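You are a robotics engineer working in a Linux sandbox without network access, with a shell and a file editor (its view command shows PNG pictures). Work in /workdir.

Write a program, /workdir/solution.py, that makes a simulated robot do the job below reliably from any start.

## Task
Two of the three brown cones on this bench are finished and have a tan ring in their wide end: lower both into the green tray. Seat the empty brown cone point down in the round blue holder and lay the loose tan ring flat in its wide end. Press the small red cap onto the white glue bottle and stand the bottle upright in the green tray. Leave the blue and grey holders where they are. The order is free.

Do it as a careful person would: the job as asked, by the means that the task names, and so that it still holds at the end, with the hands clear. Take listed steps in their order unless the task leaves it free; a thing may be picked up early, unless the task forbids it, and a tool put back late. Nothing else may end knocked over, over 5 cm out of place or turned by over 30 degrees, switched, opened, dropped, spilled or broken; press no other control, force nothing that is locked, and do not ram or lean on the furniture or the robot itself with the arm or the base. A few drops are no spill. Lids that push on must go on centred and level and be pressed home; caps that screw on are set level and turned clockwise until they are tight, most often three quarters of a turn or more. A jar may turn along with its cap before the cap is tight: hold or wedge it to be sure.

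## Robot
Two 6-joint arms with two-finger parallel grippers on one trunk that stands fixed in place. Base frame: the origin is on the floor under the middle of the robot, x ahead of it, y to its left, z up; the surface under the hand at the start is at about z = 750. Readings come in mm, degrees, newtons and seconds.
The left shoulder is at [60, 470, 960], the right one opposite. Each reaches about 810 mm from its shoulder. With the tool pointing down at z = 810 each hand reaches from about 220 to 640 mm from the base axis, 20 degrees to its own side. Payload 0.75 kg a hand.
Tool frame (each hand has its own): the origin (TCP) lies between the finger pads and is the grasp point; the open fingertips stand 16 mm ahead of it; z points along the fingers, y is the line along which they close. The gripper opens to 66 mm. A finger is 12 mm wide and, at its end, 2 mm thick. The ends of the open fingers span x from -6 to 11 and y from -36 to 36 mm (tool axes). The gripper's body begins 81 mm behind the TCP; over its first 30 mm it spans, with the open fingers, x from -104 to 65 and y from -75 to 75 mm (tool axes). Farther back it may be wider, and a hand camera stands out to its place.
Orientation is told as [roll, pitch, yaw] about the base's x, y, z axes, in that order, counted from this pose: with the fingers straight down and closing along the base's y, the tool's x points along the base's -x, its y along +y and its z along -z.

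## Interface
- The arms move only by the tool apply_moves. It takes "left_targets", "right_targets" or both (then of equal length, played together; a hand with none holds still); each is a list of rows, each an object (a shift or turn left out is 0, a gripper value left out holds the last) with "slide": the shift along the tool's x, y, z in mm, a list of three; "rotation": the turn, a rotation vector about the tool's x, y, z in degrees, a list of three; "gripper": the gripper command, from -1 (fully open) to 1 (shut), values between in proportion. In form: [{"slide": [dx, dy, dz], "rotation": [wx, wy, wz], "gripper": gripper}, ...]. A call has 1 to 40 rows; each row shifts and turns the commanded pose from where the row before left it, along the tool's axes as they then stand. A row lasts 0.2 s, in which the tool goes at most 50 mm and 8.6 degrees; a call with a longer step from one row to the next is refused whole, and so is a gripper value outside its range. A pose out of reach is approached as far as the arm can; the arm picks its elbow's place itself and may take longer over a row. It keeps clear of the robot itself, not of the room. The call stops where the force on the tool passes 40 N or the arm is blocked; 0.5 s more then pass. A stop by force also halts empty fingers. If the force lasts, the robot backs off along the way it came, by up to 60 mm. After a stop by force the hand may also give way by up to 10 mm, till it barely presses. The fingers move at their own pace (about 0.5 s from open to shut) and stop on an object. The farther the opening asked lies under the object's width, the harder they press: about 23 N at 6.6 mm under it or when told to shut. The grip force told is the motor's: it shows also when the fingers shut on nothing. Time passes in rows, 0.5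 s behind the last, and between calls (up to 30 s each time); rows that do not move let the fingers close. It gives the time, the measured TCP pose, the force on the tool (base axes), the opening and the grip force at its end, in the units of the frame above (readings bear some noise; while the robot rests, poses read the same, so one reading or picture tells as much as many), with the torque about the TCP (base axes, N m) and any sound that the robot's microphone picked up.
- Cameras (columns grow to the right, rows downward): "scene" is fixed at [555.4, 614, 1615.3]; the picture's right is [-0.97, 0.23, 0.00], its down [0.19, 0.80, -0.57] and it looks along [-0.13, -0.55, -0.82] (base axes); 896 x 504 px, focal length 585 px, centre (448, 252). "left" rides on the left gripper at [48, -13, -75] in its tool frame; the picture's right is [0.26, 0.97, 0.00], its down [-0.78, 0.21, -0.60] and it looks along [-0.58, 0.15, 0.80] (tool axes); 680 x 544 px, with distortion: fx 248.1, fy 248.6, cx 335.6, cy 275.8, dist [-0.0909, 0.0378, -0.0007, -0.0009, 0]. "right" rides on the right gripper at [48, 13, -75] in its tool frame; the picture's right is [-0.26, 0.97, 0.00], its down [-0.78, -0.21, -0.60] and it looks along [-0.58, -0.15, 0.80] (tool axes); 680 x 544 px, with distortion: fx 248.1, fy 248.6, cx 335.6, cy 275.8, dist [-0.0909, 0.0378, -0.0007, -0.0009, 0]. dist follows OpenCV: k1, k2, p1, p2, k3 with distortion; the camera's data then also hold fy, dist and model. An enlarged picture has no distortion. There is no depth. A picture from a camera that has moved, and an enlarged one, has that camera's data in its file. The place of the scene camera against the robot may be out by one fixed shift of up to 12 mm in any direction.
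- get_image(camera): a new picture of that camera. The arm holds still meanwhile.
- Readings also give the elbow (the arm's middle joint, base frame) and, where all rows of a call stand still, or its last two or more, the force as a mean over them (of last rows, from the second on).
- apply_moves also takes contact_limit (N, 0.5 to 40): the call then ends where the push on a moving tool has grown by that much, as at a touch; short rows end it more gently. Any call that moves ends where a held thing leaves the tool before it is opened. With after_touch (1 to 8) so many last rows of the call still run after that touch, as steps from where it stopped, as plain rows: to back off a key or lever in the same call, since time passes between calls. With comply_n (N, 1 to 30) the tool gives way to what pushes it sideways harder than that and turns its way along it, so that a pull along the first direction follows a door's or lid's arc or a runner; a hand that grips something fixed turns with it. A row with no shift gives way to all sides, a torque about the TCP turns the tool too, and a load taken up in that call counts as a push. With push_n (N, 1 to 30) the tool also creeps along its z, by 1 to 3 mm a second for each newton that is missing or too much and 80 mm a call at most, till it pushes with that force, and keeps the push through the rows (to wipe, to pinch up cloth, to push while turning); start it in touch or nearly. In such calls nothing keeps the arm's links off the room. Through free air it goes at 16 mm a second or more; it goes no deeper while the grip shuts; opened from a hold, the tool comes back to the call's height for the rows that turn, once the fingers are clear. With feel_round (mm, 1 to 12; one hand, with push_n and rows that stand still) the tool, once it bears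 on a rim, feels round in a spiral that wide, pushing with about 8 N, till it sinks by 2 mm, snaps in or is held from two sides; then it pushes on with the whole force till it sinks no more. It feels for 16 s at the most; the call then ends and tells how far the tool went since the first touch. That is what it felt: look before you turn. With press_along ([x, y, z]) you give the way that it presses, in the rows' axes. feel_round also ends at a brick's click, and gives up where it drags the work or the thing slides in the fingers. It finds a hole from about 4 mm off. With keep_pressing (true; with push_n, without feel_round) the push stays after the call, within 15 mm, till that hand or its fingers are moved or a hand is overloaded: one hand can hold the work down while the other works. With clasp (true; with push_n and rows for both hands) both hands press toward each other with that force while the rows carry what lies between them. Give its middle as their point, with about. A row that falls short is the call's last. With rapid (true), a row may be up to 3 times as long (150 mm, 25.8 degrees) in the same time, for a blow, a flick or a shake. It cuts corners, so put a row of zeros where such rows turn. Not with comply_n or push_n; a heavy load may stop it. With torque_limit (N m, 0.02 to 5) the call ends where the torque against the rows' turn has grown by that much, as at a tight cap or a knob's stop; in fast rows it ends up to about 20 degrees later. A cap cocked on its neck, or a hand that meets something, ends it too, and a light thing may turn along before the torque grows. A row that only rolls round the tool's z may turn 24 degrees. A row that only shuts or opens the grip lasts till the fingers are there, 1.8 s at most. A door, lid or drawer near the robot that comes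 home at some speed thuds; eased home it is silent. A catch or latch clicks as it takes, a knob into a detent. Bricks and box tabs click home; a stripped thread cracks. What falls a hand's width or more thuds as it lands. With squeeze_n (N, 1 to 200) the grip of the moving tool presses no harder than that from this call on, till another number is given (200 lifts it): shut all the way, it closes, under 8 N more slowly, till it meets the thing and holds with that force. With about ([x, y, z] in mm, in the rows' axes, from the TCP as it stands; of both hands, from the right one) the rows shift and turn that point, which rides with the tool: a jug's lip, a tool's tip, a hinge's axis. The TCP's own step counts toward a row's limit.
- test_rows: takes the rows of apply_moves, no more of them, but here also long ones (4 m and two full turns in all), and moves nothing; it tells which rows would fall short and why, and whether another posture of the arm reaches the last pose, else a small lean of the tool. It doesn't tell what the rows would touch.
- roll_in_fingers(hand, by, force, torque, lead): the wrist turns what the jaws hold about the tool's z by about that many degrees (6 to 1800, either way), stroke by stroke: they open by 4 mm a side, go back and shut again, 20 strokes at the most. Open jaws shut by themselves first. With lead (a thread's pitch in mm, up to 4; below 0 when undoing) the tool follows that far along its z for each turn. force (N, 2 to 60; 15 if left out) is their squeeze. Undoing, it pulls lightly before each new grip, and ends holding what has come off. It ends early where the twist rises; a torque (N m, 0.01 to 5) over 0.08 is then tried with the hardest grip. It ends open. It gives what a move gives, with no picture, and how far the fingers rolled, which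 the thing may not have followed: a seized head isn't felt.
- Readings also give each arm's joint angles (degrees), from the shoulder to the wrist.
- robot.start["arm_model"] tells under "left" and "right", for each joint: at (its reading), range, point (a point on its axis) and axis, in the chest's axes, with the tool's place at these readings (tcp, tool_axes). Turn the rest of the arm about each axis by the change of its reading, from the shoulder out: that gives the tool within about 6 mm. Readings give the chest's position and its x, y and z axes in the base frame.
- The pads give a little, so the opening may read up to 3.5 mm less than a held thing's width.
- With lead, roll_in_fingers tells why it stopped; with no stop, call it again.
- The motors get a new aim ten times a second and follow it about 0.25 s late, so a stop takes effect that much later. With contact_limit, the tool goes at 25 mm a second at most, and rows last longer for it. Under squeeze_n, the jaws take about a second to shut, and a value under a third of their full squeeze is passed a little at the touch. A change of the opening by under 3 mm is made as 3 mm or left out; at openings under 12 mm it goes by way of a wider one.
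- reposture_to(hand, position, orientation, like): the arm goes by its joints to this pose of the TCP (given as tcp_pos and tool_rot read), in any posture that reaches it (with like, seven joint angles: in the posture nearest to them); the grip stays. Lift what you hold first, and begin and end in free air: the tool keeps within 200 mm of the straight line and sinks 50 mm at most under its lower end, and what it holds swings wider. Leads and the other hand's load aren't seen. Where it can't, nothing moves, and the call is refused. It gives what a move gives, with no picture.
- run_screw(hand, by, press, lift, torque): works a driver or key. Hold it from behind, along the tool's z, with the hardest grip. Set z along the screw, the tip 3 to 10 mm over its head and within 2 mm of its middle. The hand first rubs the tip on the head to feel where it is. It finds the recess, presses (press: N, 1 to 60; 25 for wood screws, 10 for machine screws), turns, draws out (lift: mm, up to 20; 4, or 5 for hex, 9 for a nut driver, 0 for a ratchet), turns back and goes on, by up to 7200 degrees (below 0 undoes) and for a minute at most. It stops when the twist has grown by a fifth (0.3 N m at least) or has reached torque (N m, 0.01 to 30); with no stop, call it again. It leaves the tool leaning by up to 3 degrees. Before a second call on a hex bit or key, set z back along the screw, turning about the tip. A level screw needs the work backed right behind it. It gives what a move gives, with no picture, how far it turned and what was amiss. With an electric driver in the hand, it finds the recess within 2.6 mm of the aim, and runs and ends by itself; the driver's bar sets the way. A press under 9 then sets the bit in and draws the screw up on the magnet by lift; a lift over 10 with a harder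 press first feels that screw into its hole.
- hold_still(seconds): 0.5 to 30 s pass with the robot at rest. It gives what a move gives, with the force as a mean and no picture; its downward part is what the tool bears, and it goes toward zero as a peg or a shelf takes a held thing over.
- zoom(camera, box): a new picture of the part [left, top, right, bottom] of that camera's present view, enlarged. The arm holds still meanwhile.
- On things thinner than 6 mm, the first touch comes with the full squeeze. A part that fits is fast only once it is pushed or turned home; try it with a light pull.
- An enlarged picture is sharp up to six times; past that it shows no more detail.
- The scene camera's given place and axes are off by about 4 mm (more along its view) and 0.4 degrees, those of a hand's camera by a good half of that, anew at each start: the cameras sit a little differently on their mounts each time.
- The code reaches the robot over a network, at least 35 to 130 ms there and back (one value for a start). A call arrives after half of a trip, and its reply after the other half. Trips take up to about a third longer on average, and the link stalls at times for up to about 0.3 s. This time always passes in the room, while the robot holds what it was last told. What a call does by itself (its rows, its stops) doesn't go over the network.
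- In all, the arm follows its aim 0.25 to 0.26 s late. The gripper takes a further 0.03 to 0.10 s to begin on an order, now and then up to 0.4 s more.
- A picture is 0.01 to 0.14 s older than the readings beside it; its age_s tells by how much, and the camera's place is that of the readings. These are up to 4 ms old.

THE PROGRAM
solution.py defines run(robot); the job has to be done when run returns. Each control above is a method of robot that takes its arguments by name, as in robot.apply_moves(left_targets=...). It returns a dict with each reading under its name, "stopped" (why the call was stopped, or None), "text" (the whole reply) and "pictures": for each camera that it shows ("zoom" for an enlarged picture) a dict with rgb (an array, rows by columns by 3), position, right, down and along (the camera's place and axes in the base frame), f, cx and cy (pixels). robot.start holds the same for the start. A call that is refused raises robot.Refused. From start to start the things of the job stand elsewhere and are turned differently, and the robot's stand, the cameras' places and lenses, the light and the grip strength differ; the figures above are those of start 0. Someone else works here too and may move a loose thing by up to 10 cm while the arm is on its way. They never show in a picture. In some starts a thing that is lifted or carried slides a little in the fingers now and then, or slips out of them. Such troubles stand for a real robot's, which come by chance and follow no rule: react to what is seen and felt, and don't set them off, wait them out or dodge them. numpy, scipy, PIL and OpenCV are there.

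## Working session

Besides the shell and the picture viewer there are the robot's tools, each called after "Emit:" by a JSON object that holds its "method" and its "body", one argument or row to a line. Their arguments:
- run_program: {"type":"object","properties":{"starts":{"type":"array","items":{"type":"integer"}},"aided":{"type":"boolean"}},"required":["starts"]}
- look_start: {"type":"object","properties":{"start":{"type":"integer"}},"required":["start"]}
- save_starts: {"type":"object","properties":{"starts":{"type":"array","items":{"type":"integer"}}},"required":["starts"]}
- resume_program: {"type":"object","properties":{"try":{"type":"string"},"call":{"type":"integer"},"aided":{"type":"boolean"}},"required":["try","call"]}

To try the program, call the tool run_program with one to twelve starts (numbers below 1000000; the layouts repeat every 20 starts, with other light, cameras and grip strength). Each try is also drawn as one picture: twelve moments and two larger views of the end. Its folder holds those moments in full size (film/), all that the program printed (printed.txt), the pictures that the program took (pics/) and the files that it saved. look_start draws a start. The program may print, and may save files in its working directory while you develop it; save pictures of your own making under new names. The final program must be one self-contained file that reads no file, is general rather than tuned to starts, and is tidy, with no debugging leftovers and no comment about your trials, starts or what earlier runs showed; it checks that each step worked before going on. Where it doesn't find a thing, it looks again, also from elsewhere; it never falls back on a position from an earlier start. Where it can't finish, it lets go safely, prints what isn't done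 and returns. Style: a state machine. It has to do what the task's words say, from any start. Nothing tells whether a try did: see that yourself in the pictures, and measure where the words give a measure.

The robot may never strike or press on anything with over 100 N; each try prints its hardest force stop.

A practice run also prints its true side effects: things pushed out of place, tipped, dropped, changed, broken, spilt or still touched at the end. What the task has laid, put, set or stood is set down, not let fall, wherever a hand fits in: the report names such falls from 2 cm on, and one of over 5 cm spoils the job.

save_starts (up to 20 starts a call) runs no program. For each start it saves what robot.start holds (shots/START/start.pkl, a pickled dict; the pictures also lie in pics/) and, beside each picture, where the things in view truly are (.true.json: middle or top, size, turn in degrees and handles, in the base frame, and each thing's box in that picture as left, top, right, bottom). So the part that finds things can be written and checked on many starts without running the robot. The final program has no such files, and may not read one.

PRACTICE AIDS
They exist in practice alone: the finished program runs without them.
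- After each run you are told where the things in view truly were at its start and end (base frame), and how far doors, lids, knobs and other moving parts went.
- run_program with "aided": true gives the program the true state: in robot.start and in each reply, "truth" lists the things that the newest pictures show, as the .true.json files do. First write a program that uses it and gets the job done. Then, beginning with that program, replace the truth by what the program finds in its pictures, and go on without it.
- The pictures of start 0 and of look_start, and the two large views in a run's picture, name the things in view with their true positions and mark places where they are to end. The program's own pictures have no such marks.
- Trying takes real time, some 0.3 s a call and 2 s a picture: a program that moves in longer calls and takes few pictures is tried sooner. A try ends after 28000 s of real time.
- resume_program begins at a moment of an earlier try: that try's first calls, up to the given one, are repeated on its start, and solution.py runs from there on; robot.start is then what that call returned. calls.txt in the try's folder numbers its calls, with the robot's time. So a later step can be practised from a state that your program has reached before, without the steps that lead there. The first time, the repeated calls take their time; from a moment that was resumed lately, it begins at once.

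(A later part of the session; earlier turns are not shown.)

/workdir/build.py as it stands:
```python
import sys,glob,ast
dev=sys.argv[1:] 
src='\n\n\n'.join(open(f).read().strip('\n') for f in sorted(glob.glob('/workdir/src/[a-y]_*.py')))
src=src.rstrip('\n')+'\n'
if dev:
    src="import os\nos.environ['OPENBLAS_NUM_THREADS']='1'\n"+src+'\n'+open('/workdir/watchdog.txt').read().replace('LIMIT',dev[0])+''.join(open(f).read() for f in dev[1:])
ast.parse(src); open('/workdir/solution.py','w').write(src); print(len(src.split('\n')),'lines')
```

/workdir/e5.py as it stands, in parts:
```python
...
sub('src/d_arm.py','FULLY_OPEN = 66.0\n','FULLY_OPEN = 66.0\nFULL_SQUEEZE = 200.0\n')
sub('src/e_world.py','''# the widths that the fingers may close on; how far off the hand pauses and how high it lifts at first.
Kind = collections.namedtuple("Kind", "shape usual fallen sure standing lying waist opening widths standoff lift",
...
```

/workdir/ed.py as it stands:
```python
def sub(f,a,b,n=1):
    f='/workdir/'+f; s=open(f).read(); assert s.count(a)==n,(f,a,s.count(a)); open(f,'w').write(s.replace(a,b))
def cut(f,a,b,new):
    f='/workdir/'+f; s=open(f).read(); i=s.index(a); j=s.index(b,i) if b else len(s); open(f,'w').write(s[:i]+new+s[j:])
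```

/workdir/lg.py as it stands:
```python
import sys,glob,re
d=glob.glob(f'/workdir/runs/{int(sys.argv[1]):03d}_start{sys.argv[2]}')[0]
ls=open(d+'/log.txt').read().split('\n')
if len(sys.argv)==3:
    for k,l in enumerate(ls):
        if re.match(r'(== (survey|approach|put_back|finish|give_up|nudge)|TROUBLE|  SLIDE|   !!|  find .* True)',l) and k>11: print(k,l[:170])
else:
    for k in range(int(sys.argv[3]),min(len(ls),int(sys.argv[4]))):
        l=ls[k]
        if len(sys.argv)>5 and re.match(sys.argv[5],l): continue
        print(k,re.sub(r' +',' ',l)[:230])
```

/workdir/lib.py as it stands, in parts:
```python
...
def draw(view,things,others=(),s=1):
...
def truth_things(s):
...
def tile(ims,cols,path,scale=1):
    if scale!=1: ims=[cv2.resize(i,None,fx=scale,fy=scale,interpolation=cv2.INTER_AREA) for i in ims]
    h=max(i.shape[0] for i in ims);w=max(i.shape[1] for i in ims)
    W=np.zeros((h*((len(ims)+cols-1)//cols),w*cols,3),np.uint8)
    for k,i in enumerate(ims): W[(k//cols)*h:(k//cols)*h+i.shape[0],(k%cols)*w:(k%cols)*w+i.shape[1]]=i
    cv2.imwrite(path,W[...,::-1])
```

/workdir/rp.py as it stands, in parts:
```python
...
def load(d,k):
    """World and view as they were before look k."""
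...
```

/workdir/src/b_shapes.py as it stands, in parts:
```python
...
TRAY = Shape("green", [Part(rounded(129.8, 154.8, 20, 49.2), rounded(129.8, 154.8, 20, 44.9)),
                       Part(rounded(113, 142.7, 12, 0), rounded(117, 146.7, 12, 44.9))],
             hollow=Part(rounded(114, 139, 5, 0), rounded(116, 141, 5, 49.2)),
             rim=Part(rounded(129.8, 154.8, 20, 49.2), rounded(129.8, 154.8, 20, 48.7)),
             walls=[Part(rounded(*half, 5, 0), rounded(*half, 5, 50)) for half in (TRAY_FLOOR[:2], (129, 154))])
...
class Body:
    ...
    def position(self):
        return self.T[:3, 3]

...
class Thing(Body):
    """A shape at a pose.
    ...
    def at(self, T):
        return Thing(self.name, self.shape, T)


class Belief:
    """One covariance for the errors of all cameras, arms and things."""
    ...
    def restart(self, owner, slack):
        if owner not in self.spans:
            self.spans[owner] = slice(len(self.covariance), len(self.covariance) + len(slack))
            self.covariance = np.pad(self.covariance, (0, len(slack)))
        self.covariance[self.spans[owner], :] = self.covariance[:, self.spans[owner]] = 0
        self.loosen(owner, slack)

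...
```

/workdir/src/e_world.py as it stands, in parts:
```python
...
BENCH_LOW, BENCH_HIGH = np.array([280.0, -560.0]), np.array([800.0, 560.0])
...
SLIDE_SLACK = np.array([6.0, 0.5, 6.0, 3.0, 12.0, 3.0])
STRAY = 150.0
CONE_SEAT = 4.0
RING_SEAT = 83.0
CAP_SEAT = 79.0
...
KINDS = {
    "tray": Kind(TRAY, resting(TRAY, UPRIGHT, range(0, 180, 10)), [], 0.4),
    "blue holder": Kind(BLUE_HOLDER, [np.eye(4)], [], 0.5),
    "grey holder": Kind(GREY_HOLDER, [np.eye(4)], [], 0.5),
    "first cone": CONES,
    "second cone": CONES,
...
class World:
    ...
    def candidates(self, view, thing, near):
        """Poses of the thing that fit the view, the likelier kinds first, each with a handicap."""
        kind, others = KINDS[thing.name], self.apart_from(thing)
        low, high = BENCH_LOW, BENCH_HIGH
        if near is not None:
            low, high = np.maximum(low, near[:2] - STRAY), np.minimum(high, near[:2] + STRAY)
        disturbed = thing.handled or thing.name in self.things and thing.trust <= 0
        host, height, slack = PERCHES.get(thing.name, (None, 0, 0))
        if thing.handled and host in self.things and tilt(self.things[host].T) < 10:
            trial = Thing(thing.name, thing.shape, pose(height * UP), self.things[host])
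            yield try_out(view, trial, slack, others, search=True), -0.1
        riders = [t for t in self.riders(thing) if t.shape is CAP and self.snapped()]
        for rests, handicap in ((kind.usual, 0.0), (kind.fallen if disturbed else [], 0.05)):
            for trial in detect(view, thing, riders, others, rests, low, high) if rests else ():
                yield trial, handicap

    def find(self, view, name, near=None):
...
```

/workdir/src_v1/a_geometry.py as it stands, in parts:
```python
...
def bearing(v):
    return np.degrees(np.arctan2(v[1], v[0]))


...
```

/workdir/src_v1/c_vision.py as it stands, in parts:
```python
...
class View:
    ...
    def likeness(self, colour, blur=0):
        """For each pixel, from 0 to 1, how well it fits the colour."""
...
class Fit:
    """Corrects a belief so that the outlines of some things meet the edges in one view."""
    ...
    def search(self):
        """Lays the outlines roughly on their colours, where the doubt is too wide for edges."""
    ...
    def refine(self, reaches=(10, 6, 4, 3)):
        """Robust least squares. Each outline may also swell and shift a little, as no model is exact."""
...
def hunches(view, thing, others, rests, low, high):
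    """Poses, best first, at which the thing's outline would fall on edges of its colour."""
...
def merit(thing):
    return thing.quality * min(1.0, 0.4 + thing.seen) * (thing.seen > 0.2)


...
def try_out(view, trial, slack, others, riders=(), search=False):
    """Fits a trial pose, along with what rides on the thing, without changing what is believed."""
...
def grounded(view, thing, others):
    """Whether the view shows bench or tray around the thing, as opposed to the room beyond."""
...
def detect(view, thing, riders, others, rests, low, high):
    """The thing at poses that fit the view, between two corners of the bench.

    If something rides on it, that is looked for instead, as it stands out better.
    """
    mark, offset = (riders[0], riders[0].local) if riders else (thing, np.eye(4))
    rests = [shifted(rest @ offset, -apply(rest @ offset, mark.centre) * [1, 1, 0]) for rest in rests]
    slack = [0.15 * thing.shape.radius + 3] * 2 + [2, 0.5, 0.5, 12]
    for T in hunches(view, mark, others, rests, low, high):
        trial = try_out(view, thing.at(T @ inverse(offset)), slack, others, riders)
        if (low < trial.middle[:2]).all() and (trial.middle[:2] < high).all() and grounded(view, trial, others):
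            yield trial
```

```bash
cd /workdir && grep -n "TRAY" src/b_shapes.py; cat > t41.py <<'E'
from rp import *
ims=[]
for d in ('017_start1129','020_start36','020_start37','022_start19','024_start61'):
    s=int(d.split('start')[1])%20; w,v,st=load('/workdir/runs/'+d,1); tr=truth_things(s)['tray']
    t=Thing('tray',TRAY,np.eye(4)); print(d,tr.position,bearing(tr.T[:3,0]))
    H=hunches(v,t,[],KINDS['tray'].usual,BENCH_LOW,BENCH_HIGH)
    for T in H:
        x=try_out(v,t.at(T),[0.15*TRAY.radius+3]*2+[2,.5,.5,12],[])
        print('   ',T[:2,3].round(),round(bearing(T[:3,0])),'->',x.position.round(),round(bearing(x.T[:3,0])),'%.2f'%merit(x),grounded(v,x,[]))
    ims+= [draw(v,[t.at(H[0])]) if H else v.rgb, (255*np.dstack([v.likeness('green')]*3)).astype(np.uint8)]
tile([i[:,:600] for i in ims],4,'pics/m.png',0.55)
E
python t41.py
```

```text
122:TRAY_FLOOR = np.array([114.0, 139.0, 4.0])
135:TRAY = Shape("green", [Part(rounded(129.8, 154.8, 20, 49.2), rounded(129.8, 154.8, 20, 44.9)),
139:             walls=[Part(rounded(*half, 5, 0), rounded(*half, 5, 50)) for half in (TRAY_FLOOR[:2], (129, 154))])
017_start1129 [620. -92. 750.] -90.0
    [625. -72.] 90 -> [623. -72. 748.] 90 0.27 True
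    [599. -98.] 0 -> [602. -98. 750.] 0 0.37 True
    [625.  -7.] 90 -> [623. -15. 748.] 90 0.14 True
    [625.  19.] 0 -> [622.  12. 749.] 0 0.31 True
    [625. -85.] 80 -> [623. -71. 748.] 90 0.31 True
    [638.  32.] 170 -> [628.  19. 750.] 177 0.26 True
    [ 651. -111.] 10 -> [ 649. -111.  750.] 10 0.10 True
    [521. -72.] 90 -> [521. -70. 749.] 90 0.28 True
    [638.  32.] 160 -> [638.  35. 750.] 161 0.08 True
    [521. -72.] 80 -> [521. -69. 749.] 89 0.25 True
    [495. -98.] 0 -> [497. -97. 750.] 0 0.23 True
    [495. -85.] 100 -> [490. -70. 749.] 90 0.19 True
020_start36 [ 620. -102.  750.] -90.0
    [ 625. -111.] 90 -> [ 628. -108.  750.] 90 0.47 True
    [ 599. -137.] 0 -> [ 603. -134.  750.] 0 0.41 True
    [ 625. -124.] 80 -> [ 631. -118.  751.] 87 0.21 True
    [ 534. -111.] 90 -> [ 545. -108.  750.] 90 0.48 True
    [ 651. -124.] 70 -> [ 652. -124.  750.] 72 0.07 True
    [ 521. -163.] 40 -> [ 520. -168.  750.] 41 0.07 True
    [ 534. -163.] 30 -> [ 532. -164.  750.] 32 0.06 True
    [625. -33.] 90 -> [628. -37. 750.] 90 0.15 True
    [599. -33.] 0 -> [603. -33. 750.] 0 0.18 True
    [651.  -7.] 140 -> [650.  -3. 750.] 138 0.06 True
    [651.  19.] 150 -> [652.  22. 750.] 150 0.05 True
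    [ 586. -306.] 170 -> [ 599. -293.  750.] 178 0.09 True
020_start37 [570.  16. 750.] -90.0
    [573.   6.] 90 -> [569.   7. 748.] 90 0.56 True
    [599. -20.] 0 -> [592. -21. 750.] 0 0.63 True
    [534.   6.] 90 -> [541.   6. 749.] 91 0.38 True
    [560.  19.] 100 -> [569.   7. 748.] 90 0.56 True
    [612. -72.] 10 -> [593. -61. 750.] 0 0.55 True
    [534. -85.] 140 -> [532. -84. 750.] 139 0.04 True
022_start19 [620. -85. 750.] -90.0
    [573. -85.] 90 -> [571. -85. 750.] 90 0.64 True
    [ 599. -111.] 0 -> [ 594. -111.  751.] 0 0.61 True
    [599.   6.] 0 -> [595.  -2. 751.] 0 0.46 True
    [599.   6.] 170 -> [595.  -2. 751.] 180 0.45 True
    [ 599. -124.] 10 -> [ 594. -111.  751.] 0 0.61 True
    [534. -85.] 90 -> [532. -85. 750.] 90 0.40 True
    [677. -85.] 100 -> [661. -85. 750.] 90 0.55 True
    [612.  19.] 160 -> [608.  21. 750.] 162 0.08 True
    [625.  32.] 150 -> [622.  31. 750.] 149 0.05 True
    [690. -33.] 70 -> [686. -32. 750.] 71 0.04 True
    [482. -72.] 80 -> [472. -85. 750.] 90 0.24 True
    [690. -59.] 130 -> [690. -61. 750.] 128 0.05 True
024_start61 [570.  -2. 750.] -90.0
    [560.   6.] 90 -> [565.  10. 747.] 90 0.31 True
    [573.   6.] 80 -> [565.  10. 747.] 90 0.28 True
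    [534.   6.] 90 -> [533.  13. 749.] 90 0.53 True
    [547.  -7.] 0 -> [544. -15. 750.] 0 0.42 True
    [625. -46.] 30 -> [627. -51. 750.] 32 0.06 True
    [534. -98.] 170 -> [ 535. -104.  750.] 168 0.09 True
    [ 573. -111.] 100 -> [ 566. -112.  748.] 91 0.07 True
    [ 573. -397.] 90 -> [ 555. -395.  750.] 96 0.24 True
    [703. -59.] 120 -> [705. -57. 750.] 121 0.04 True
    [ 534. -397.] 90 -> [ 523. -398.  750.] 96 0.23 True
    [ 560. -371.] 10 -> [ 569. -368.  750.] 8 0.21 True
    [ 586. -371.] 0 -> [ 570. -368.  750.] 8 0.21 True
```

View /workdir/pics/m.png

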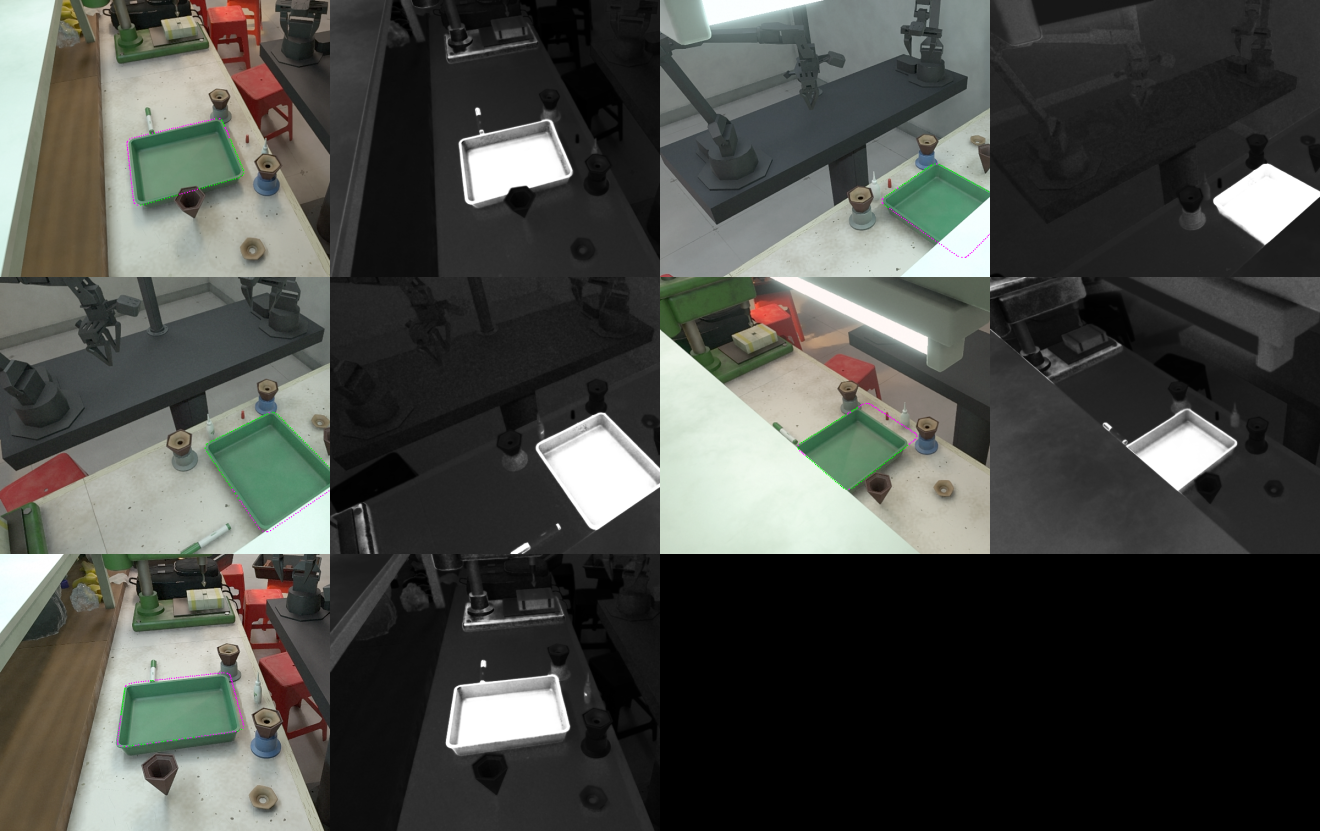

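```bash
cd /workdir && cat > t41.py <<'E'
from rp import *
def tr2(view,trial,slack,reaches,search=False):
    belief=Belief(); belief.restart(trial,slack); fit=Fit(belief,view,[trial],[])
    if search: fit.search()
    fit.refine(reaches); return trial
ds=sorted(d for d in glob.glob('/workdir/runs/0[12]*_start*') if os.path.exists(d+'/s001.pkl') and int(d.split('/')[-1][:3])>=16)
res=collections.defaultdict(list)
for d in ds:
    s=int(d.split('start')[1])%20; w,v,st=load(d,1); tr=truth_things(s)['tray']
    t=Thing('tray',TRAY,np.eye(4))
    H=hunches(v,t,[],KINDS['tray'].usual,BENCH_LOW,BENCH_HIGH)[:6]
    for key,(z,re_,se) in dict(old=(2,(6,4,3),0),reach=(2,(10,6,4,3),0),z=(8,(6,4,3),0),both=(8,(10,6,4,3),0),search=(2,(6,4,3),1),sz=(8,(6,4,3),1)).items():
        X=[tr2(v,t.at(T),[0.15*TRAY.radius+3]*2+[z,.5,.5,12],re_,se) for T in H]
        x=max(X,key=merit); e=np.linalg.norm((x.position-tr.position)[:2])
        res[key].append((d.split('/')[-1],e,merit(x)))
for k,r in res.items():
    print(k,'mean %.3f'%np.mean([m for _,e,m in r if e<25]),[(d[4:],round(e),round(m,2)) for d,e,m in r if e>25 or m<0.4])
E
timeout 570 python t41.py
```

```text
old mean 0.869 [('start1129', 19, 0.37), ('start36', 76, 0.48), ('start37', 43, 0.63), ('start19', 49, 0.64), ('start61', 40, 0.53)]
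reach mean 0.878 [('start1129', 19, 0.37), ('start1195', 28, 0.56), ('start36', 36, 0.4), ('start37', 43, 0.63), ('start19', 49, 0.64), ('start1354', 35, 0.53), ('start61', 40, 0.53)]
z mean 0.940 [('start36', 77, 0.49), ('start19', 32, 0.66)]
both mean 0.940 [('start36', 36, 0.4), ('start19', 32, 0.66)]
search mean 0.874 [('start1129', 19, 0.37), ('start1195', 28, 0.56), ('start36', 76, 0.48), ('start37', 43, 0.63), ('start19', 49, 0.65), ('start61', 29, 0.42)]
sz mean 0.942 [('start36', 77, 0.49), ('start19', 32, 0.66)]
```

```bash
cd /workdir && grep -H "find bottle True" runs/01[5-9]*/log.txt runs/02*/log.txt | grep -E " 76[0-9]\.?[0-9]? ?\]" | sed 's/runs.//; s/.log.txt://' | cut -c1-130 | head -50
```

```text
015_start21  find bottle True 2.6s 0.51 [ 659.5 -275.2  761. ]  e[360 -94 751] t89/91
015_start21  find bottle True 0.7s 0.58 [ 658.4 -273.8  761. ] 
018_start1289  find bottle True 4.7s 0.86 [360.2 -82.6 761. ]  e[3 7 1] t90/91
019_start1281  find bottle True 4.0s 0.90 [496.6 -34.9 765. ]  e[10  4  1] t89/91
019_start1283  find bottle True 2.7s 0.68 [ 559.4 -176.6  765. ]  e[-5 -3  0] t90/91
019_start1289  find bottle True 10.2s 0.81 [523.6 -29.4 765. ]  e[ 2 10  1] t90/91
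019_start1296  find bottle True 8.8s 0.89 [ 394.3 -159.3  761. ]  e[-5 -4  1] t89/91
020_start40  find bottle True 4.7s 0.50 [ 698.  -157.2  761. ]  e[ 303 -153  -43] t89/0
023_start1404  find bottle True 1.7s 0.52 [ 766.1 -348.6  761. ]  e[ 34 -12 -30] t89/59
023_start1404  find bottle True 0.6s 0.50 [ 334.6 -125.3  761. ]  e[-397  212  -30] t89/59
024_start61  find bottle True 3.2s 0.55 [ 694.4 -501.   761. ] 
024_start61  find bottle True 4.0s 0.54 [768.3 247.1 761. ] 
024_start61  find bottle True 1.5s 0.57 [ 758.6 -504.2  761. ] 
024_start61  find bottle True 2.9s 0.55 [770.8 233.2 761. ] 
```

```bash
cd /workdir && python - <<'E'
from ed import *
sub('src/c_vision.py',"slack = [0.15 * thing.shape.radius + 3] * 2 + [2, 0.5, 0.5, 12]","slack = [0.15 * thing.shape.radius + 3] * 2 + [max(2, thing.shape.radius / 25), 0.5, 0.5, 12]")
sub('src/e_world.py','''        for rests, handicap in ((kind.usual, 0.0), (kind.fallen if disturbed else [], 0.05)):
            for trial in detect(view, thing, riders, others, rests, low, high) if rests else ():
                yield trial, handicap
''','''        for trial in detect(view, thing, riders, others, kind.usual, low, high):
            yield trial, 0.0
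        for trial in detect(view, thing, riders, others, kind.fallen, low, high) if disturbed and kind.fallen else ():
            if merit(trial) > SURELY_FALLEN:
                yield trial, 0.05
''')
sub('src/e_world.py','STRAY = 150.0\n','STRAY = 150.0\nSURELY_FALLEN = 0.62\n')
E
python lg.py 024 61 150 240 'errors|move' | cut -c1-170
```

```text
150 == check second cone call 86 t 206.8 real 350
151  move [465.2 -59.9 870.8] calls 87..87 miss 2.3 [-1.3 -1.2 -1.4 0. 0.4 -0.2] F [-3.7 -5.2 -2.5]
152  look 33 right 0.2s tray 0.6 0.98 | blue 1.0 0.96 | grey 0.4 0.91 | ring 1.0 0.71 | cap 1.0 0.98 | firs 0.7 0.89 | seco 1.0 0.95 
153  errors [-0.4 -0.5 0. 2.1 -0.8 2.2 -5.7 4.4 -2.5] in tool [ 8.9 1.8 103.4] axis [-87. 8. -49.] doubt 0.6
154 == choose second cone call 88 t 209.8 real 356
155  way cap right 4.3 [ 65. 45. 66. -11. 52. 22.]
156 == approach cap call 88 t 209.8 real 357
157  grip 36 -> 36.0 0.1
158  look 34 right 0.2s tray 0.3 0.96 | blue 0.5 0.99 | cap 1.0 1.00 | bott 0.3 0.49 | seco 0.2 0.99 | empt 1.0 0.53 
159  errors [-0.5 -0.5 -0.1 1.9 -0.8 2.1 -5.8 5.1 -2.2] in tool [10.1 2.1 76.9] axis [-35. -0. -94.] doubt 0.6
160  move [333.5 63.2 838.7] calls 92..92 miss 1.8 [-0.9 -1.3 -0.4 -0.3 0.4 -0.3] F [ -5.9 -13.6 -2.7]
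161  move [341.6 71. 807.7] calls 93..95 miss 0.9 [ 0.4 0.2 0.8 0.2 -0.1 -0.2] F [ 2.9 5.7 -1.3]
162  look 35 right 0.1s tray 0.2 0.96 | blue 0.4 0.98 | cap 1.0 0.99 | bott 0.1 0.48 | empt 1.0 0.52 
163  errors [-0.5 -0.4 -0.1 1.8 -0.8 2.2 -5.9 5. -2.2] in tool [ 6.8 0.2 41.4] axis [-35. 0. -94.] doubt 0.5
164  move [348.2 77.4 782.3] calls 97..97 miss 0.8 [-0.1 -0.7 0.2 -0.1 -0.1 0.2] F [ -5.8 -11.2 -0.7]
165  look 36 right 0.1s blue 0.3 0.99 | cap 1.0 0.99 | bott 0.0 0.00 | empt 0.9 0.67 
166  errors [-0.5 -0.4 -0.1 1.9 -0.8 2.1 -5.8 5.1 -2.3] in tool [ 5.7 0.6 14.6] axis [-34. -0. -94.] doubt 0.5
167 == grip cap call 98 t 226.8 real 381
168  grip 0 -> 12.6 33.2
169  move [348.2 76.6 822.8] calls 100..100 miss 3.5 [-0.3 2.4 2.4 0.6 0. 0.4] F [ 4.6 10.9 -2. ]
170 == carry cap call 100 t 230.4 real 386
171  look 37 right 0.1s blue 0.4 0.97 | cap 0.6 0.91 | bott 0.0 0.00 
172  errors [-0.5 -0.4 -0.1 1.9 -0.8 2.1 -5.8 5.1 -2.3] in tool [ 5.6 0. 15. ] axis [-34. -1. -94.] doubt 3.0
173  way cap right 0.0 [57. 22. 90. -0. 50. -8.]
174 == lower cap call 102 t 234.7 real 395
175  find bottle False 0.2s
176  look 38 right 0.4s tray 0.4 0.99 | blue 0.3 1.00 | grey 0.2 0.80 | cap 0.6 0.83 | bott 1.0 0.42 | firs 0.2 0.77 | seco 0.7 0.90 
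177  errors [-0.5 -0.4 -0.2 1.9 -0.7 2.2 -6. 5.1 -1.9] in tool [ 5.9 -0. 13.6] axis [-35. 0. -94.] doubt 2.5
178  move [332.6 -34.8 915.3] calls 104..104 miss 1.5 [ 0.9 -0.5 -1.1 0. 0. 0.3] F [3. 3.9 1.1]
179  move [332.6 -34.8 898.3] calls 105..105 miss 0.7 [ 0.6 -0.3 0. 0. 0. -0.3] F [-1.2 -2.2 -1.3]
180  find bottle False 0.2s
181  look 39 right 0.4s tray 0.4 0.99 | blue 0.2 1.00 | grey 0.2 0.75 | cap 0.6 0.87 | bott 1.0 0.43 | seco 0.6 0.91 
182  errors [-0.4 -0.4 -0.2 1.9 -0.7 2.2 -6. 5.2 -1.8] in tool [ 6. -0. 13.] axis [-34. 0. -94.] doubt 2.6
183 == thread cap call 106 t 238.5 real 407
184  look 40 scene 0.1s tray 0.2 0.91 | grey 0.8 0.67 | cap 0.9 0.73 | bott 1.0 0.70 | seco 0.6 0.69 
185  move [331.6 -35.9 896.7] calls 108..112 miss 1.0 [ 0.3 0.4 0.8 0.2 -0.1 -0.1] F [5.2 8.7 1.1]
186  probe call 113 short 1.2 [ 1.1 0.8 1.2 0.2 -0. -0.2] F [2.9 5.2 1.3]
187 == press cap call 113 t 249.4 real 427
188  probe call 114 short 0.7 [-0.2 0.5 0.7 0.1 0.1 0.1] F [ 0.5 1.3 -1.7]
189  move [331.9 -35.5 865.7] calls 115..115 miss 1.1 [ 0.3 -0.9 -0.5 -0.1 -0.2 0.1] F [ 0.2 -1. -2.2]
190  press 116 [-0.4 -1.3 3. -0.1 0.3 -0. ] cmd [ 0.2 -0.4 -0.3 -0.3 0.2 0.3] F [3. 3.3 2.9] 12.6
191  press 117 [-1.5 -2.7 0.3 -0.7 0.4 -0.1] cmd [ 0.1 0.1 -0. -0.2 0.1 0.1] F [3.1 2.4 6.7] 12.6
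192  !! 118 apply_moves None heard: snap snap
193  press 118 [-1.3 -1.5 -1.1 -0.4 0.2 0.3] cmd [ 0.1 1. 0.3 -0.2 0.2 0.4] F [ 0.9 -1.3 14.5] 12.6
194  press 119 [-0.8 -1. -1. -0.2 -0. 0.3] cmd [ 0.1 -0.3 -0.5 -0.1 -0.2 0.3] F [-2.6 -4.8 3.6] 12.6
195 == release cap call 119 t 257.7 real 442
196  grip 36 -> 35.6 0.0
197 == check cap call 120 t 258.9 real 443
198  move [321.2 -53.9 917.2] calls 121..121 miss 1.2 [ 0.8 -0.5 0.8 0.1 -0. -0.1] F [ 2.8 1.7 -1.6]
199  look 41 right 0.2s tray 0.7 0.97 | grey 0.4 0.81 | cap 1.0 1.00 | bott 0.7 0.71 | seco 0.6 0.91 | empt 1.0 0.52 
200  errors [-0.4 -0.4 -0.2 1.8 -0.8 2.4 -6.1 5.2 -2. ] in tool [ 5.8 0.8 76.1] axis [-35. -1. -94.] doubt 1.4
201 == choose cap call 122 t 261.5 real 452
202  way bottle right 5.6 [ 37. 22. 109. 59. 48. -110.]
203 == approach bottle call 122 t 261.5 real 452
204  grip 42 -> 41.6 0.0
205  look 42 right 0.2s tray 0.4 0.76 | blue 0.7 0.94 | ring 0.5 0.66 | cap 1.0 0.99 | bott 0.8 0.73 | firs 0.7 0.91 | seco 0.3 0.59 | empt 0.1 0.95 
206  errors [-0.5 -0.4 -0.2 1.9 -0.6 2.4 -6.2 5.1 -2. ] in tool [13.3 -0.7 97. ] axis [-71. 0. -71.] doubt 0.7
207  move [338. -65.2 852.7] calls 126..126 miss 1.1 [ 0.9 0.4 -0.4 -0.2 -0.3 0.1] F [ 1.7 3. -1.4]
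208  look 43 right 0.1s tray 0.1 1.00 | blue 0.6 0.92 | ring 0.2 0.66 | cap 1.0 0.98 | bott 0.8 0.76 | firs 0.5 0.63 
209  errors [-0.5 -0.4 -0.3 2. -0.5 2.5 -6.4 5.2 -2.4] in tool [13.6 0.9 54.9] axis [-70. -0. -71.] doubt 0.6
210  move [333.2 -41.8 828.8] calls 128..128 miss 0.8 [ 0.2 -0.2 0.8 -0.1 -0.1 0.2] F [ 1. 0.9 -1.9]
211  look 44 right 0.2s tray 0.1 0.98 | blue 0.3 0.95 | cap 1.0 0.95 | bott 0.7 0.70 | firs 0.3 0.15 
212  errors [-0.5 -0.4 -0.3 2. -0.5 2.5 -6.4 5.1 -2.4] in tool [13.7 0.1 22.5] axis [-71. -0. -71.] doubt 0.6
213 == grip bottle call 129 t 273.5 real 483
214  grip 0 -> 14.2 32.8
215  move [334.2 -41.7 869.5] calls 131..131 miss 1.9 [ 0.1 0.4 -1.9 -0. -0. 0.5] F [ 6.4 6.6 -2.2]
216 == carry bottle call 131 t 277.2 real 491
217  look 45 right 0.2s tray 0.3 0.85 | blue 0.3 1.00 | cap 0.1 1.00 | bott 0.6 0.52 | firs 0.5 0.47 | empt 0.1 0.97 
218  errors [-0.5 -0.4 -0.2 1.9 -0.5 2.5 -6.4 5. -2.4] in tool [13.8 -0.1 22.2] axis [-69. -1. -72.] doubt 1.8
219  way bottle right 3.1 [ 39. 46. 60. -15. 32. 14.]
220 == lower bottle call 133 t 285.0 real 514
221  look 46 right 0.3s tray 0.4 0.90 | cap 0.1 0.90 | bott 0.6 0.69 | firs 0.3 0.97 | empt 0.4 1.00 
222  errors [-0.5 -0.3 -0.2 2. -0.5 2.3 -6.2 5. -2.3] in tool [14.2 -0.1 21.5] axis [-68. 0. -73.] doubt 2.0
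223  move [603.1 -56.9 899.4] calls 135..135 miss 1.9 [-1.3 1.3 -0.2 0.1 0.3 0.2] F [-1.3 0.4 -1.1]
224  move [603.1 -56.9 849.4] calls 136..136 miss 1.4 [0.3 0.7 1.2 0. 0.1 0.1] F [ 0. -0.1 -2.3]
225  look 47 right 0.3s tray 0.2 0.97 | cap 0.1 0.99 | bott 0.6 0.63 | firs 0.3 0.93 | empt 0.1 1.00 
226  errors [-0.5 -0.3 -0.2 1.9 -0.5 2.4 -6.4 5. -2.3] in tool [14.2 -0.1 21.5] axis [-68. 0. -74.] doubt 2.0
227  move [603.2 -56.7 834.4] calls 138..138 miss 1.5 [-0.4 -1.3 0.4 -0. 0. -0.3] F [ 2.8 2.9 -1.4]
228 == release bottle call 138 t 291.9 real 533
229  grip 42 -> 42.2 0.1
230 == check bottle call 139 t 293.0 real 537
231  move [558.6 -82.9 890.2] calls 140..140 miss 2.9 [ 0.4 1.4 2.5 0.3 -0.2 0.1] F [5.6 5.1 0.7]
232  look 48 right 0.2s tray 0.5 0.97 | cap 1.0 0.94 | bott 0.8 0.72 | firs 0.7 0.94 | empt 0.4 0.99 
233  errors [-0.5 -0.3 -0.3 1.8 -0.6 2.4 -6.4 5. -2.3] in tool [20.2 0.2 97.6] axis [-68. -0. -73.] doubt 1.3
234 == choose bottle call 141 t 296.0 real 542
235  way empty cone left 1.6 [-28. 31. 125. -12. -46. 9.]
236 == approach empty cone call 141 t 296.0 real 542
237  grip 66.0 -> 65.7 0.2
238  look 49 left 0.1s blue 0.0 0.00 | firs 0.1 0.59 | empt 1.0 0.84 
239  errors [ 0.6 0.2 -0. -1.7 -0.9 -3.9 -5.6 8.7 2.1] in tool [11.8 2.9 93.4] axis [-94. -0. -34.] doubt 1.0
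```

```bash
cd /workdir && python build.py 2400 dev_log.py && timeout 400 python d2.py 19 0 | tail -1
```

```text
2085 lines
  right 2.8|tr 0.7 0.92 2.7|bl 0.4 1.00 2.3|gr 0.7 0.80 1.5|fi 1.0 0.85 2.6|se 0.0 0.00 1.8|em 0.8 0.90 1.8|ri 0.0 0.00 0.8|bo 1.0 0.47 1.7|ca 1.0 0.18 -0.5 !190
```

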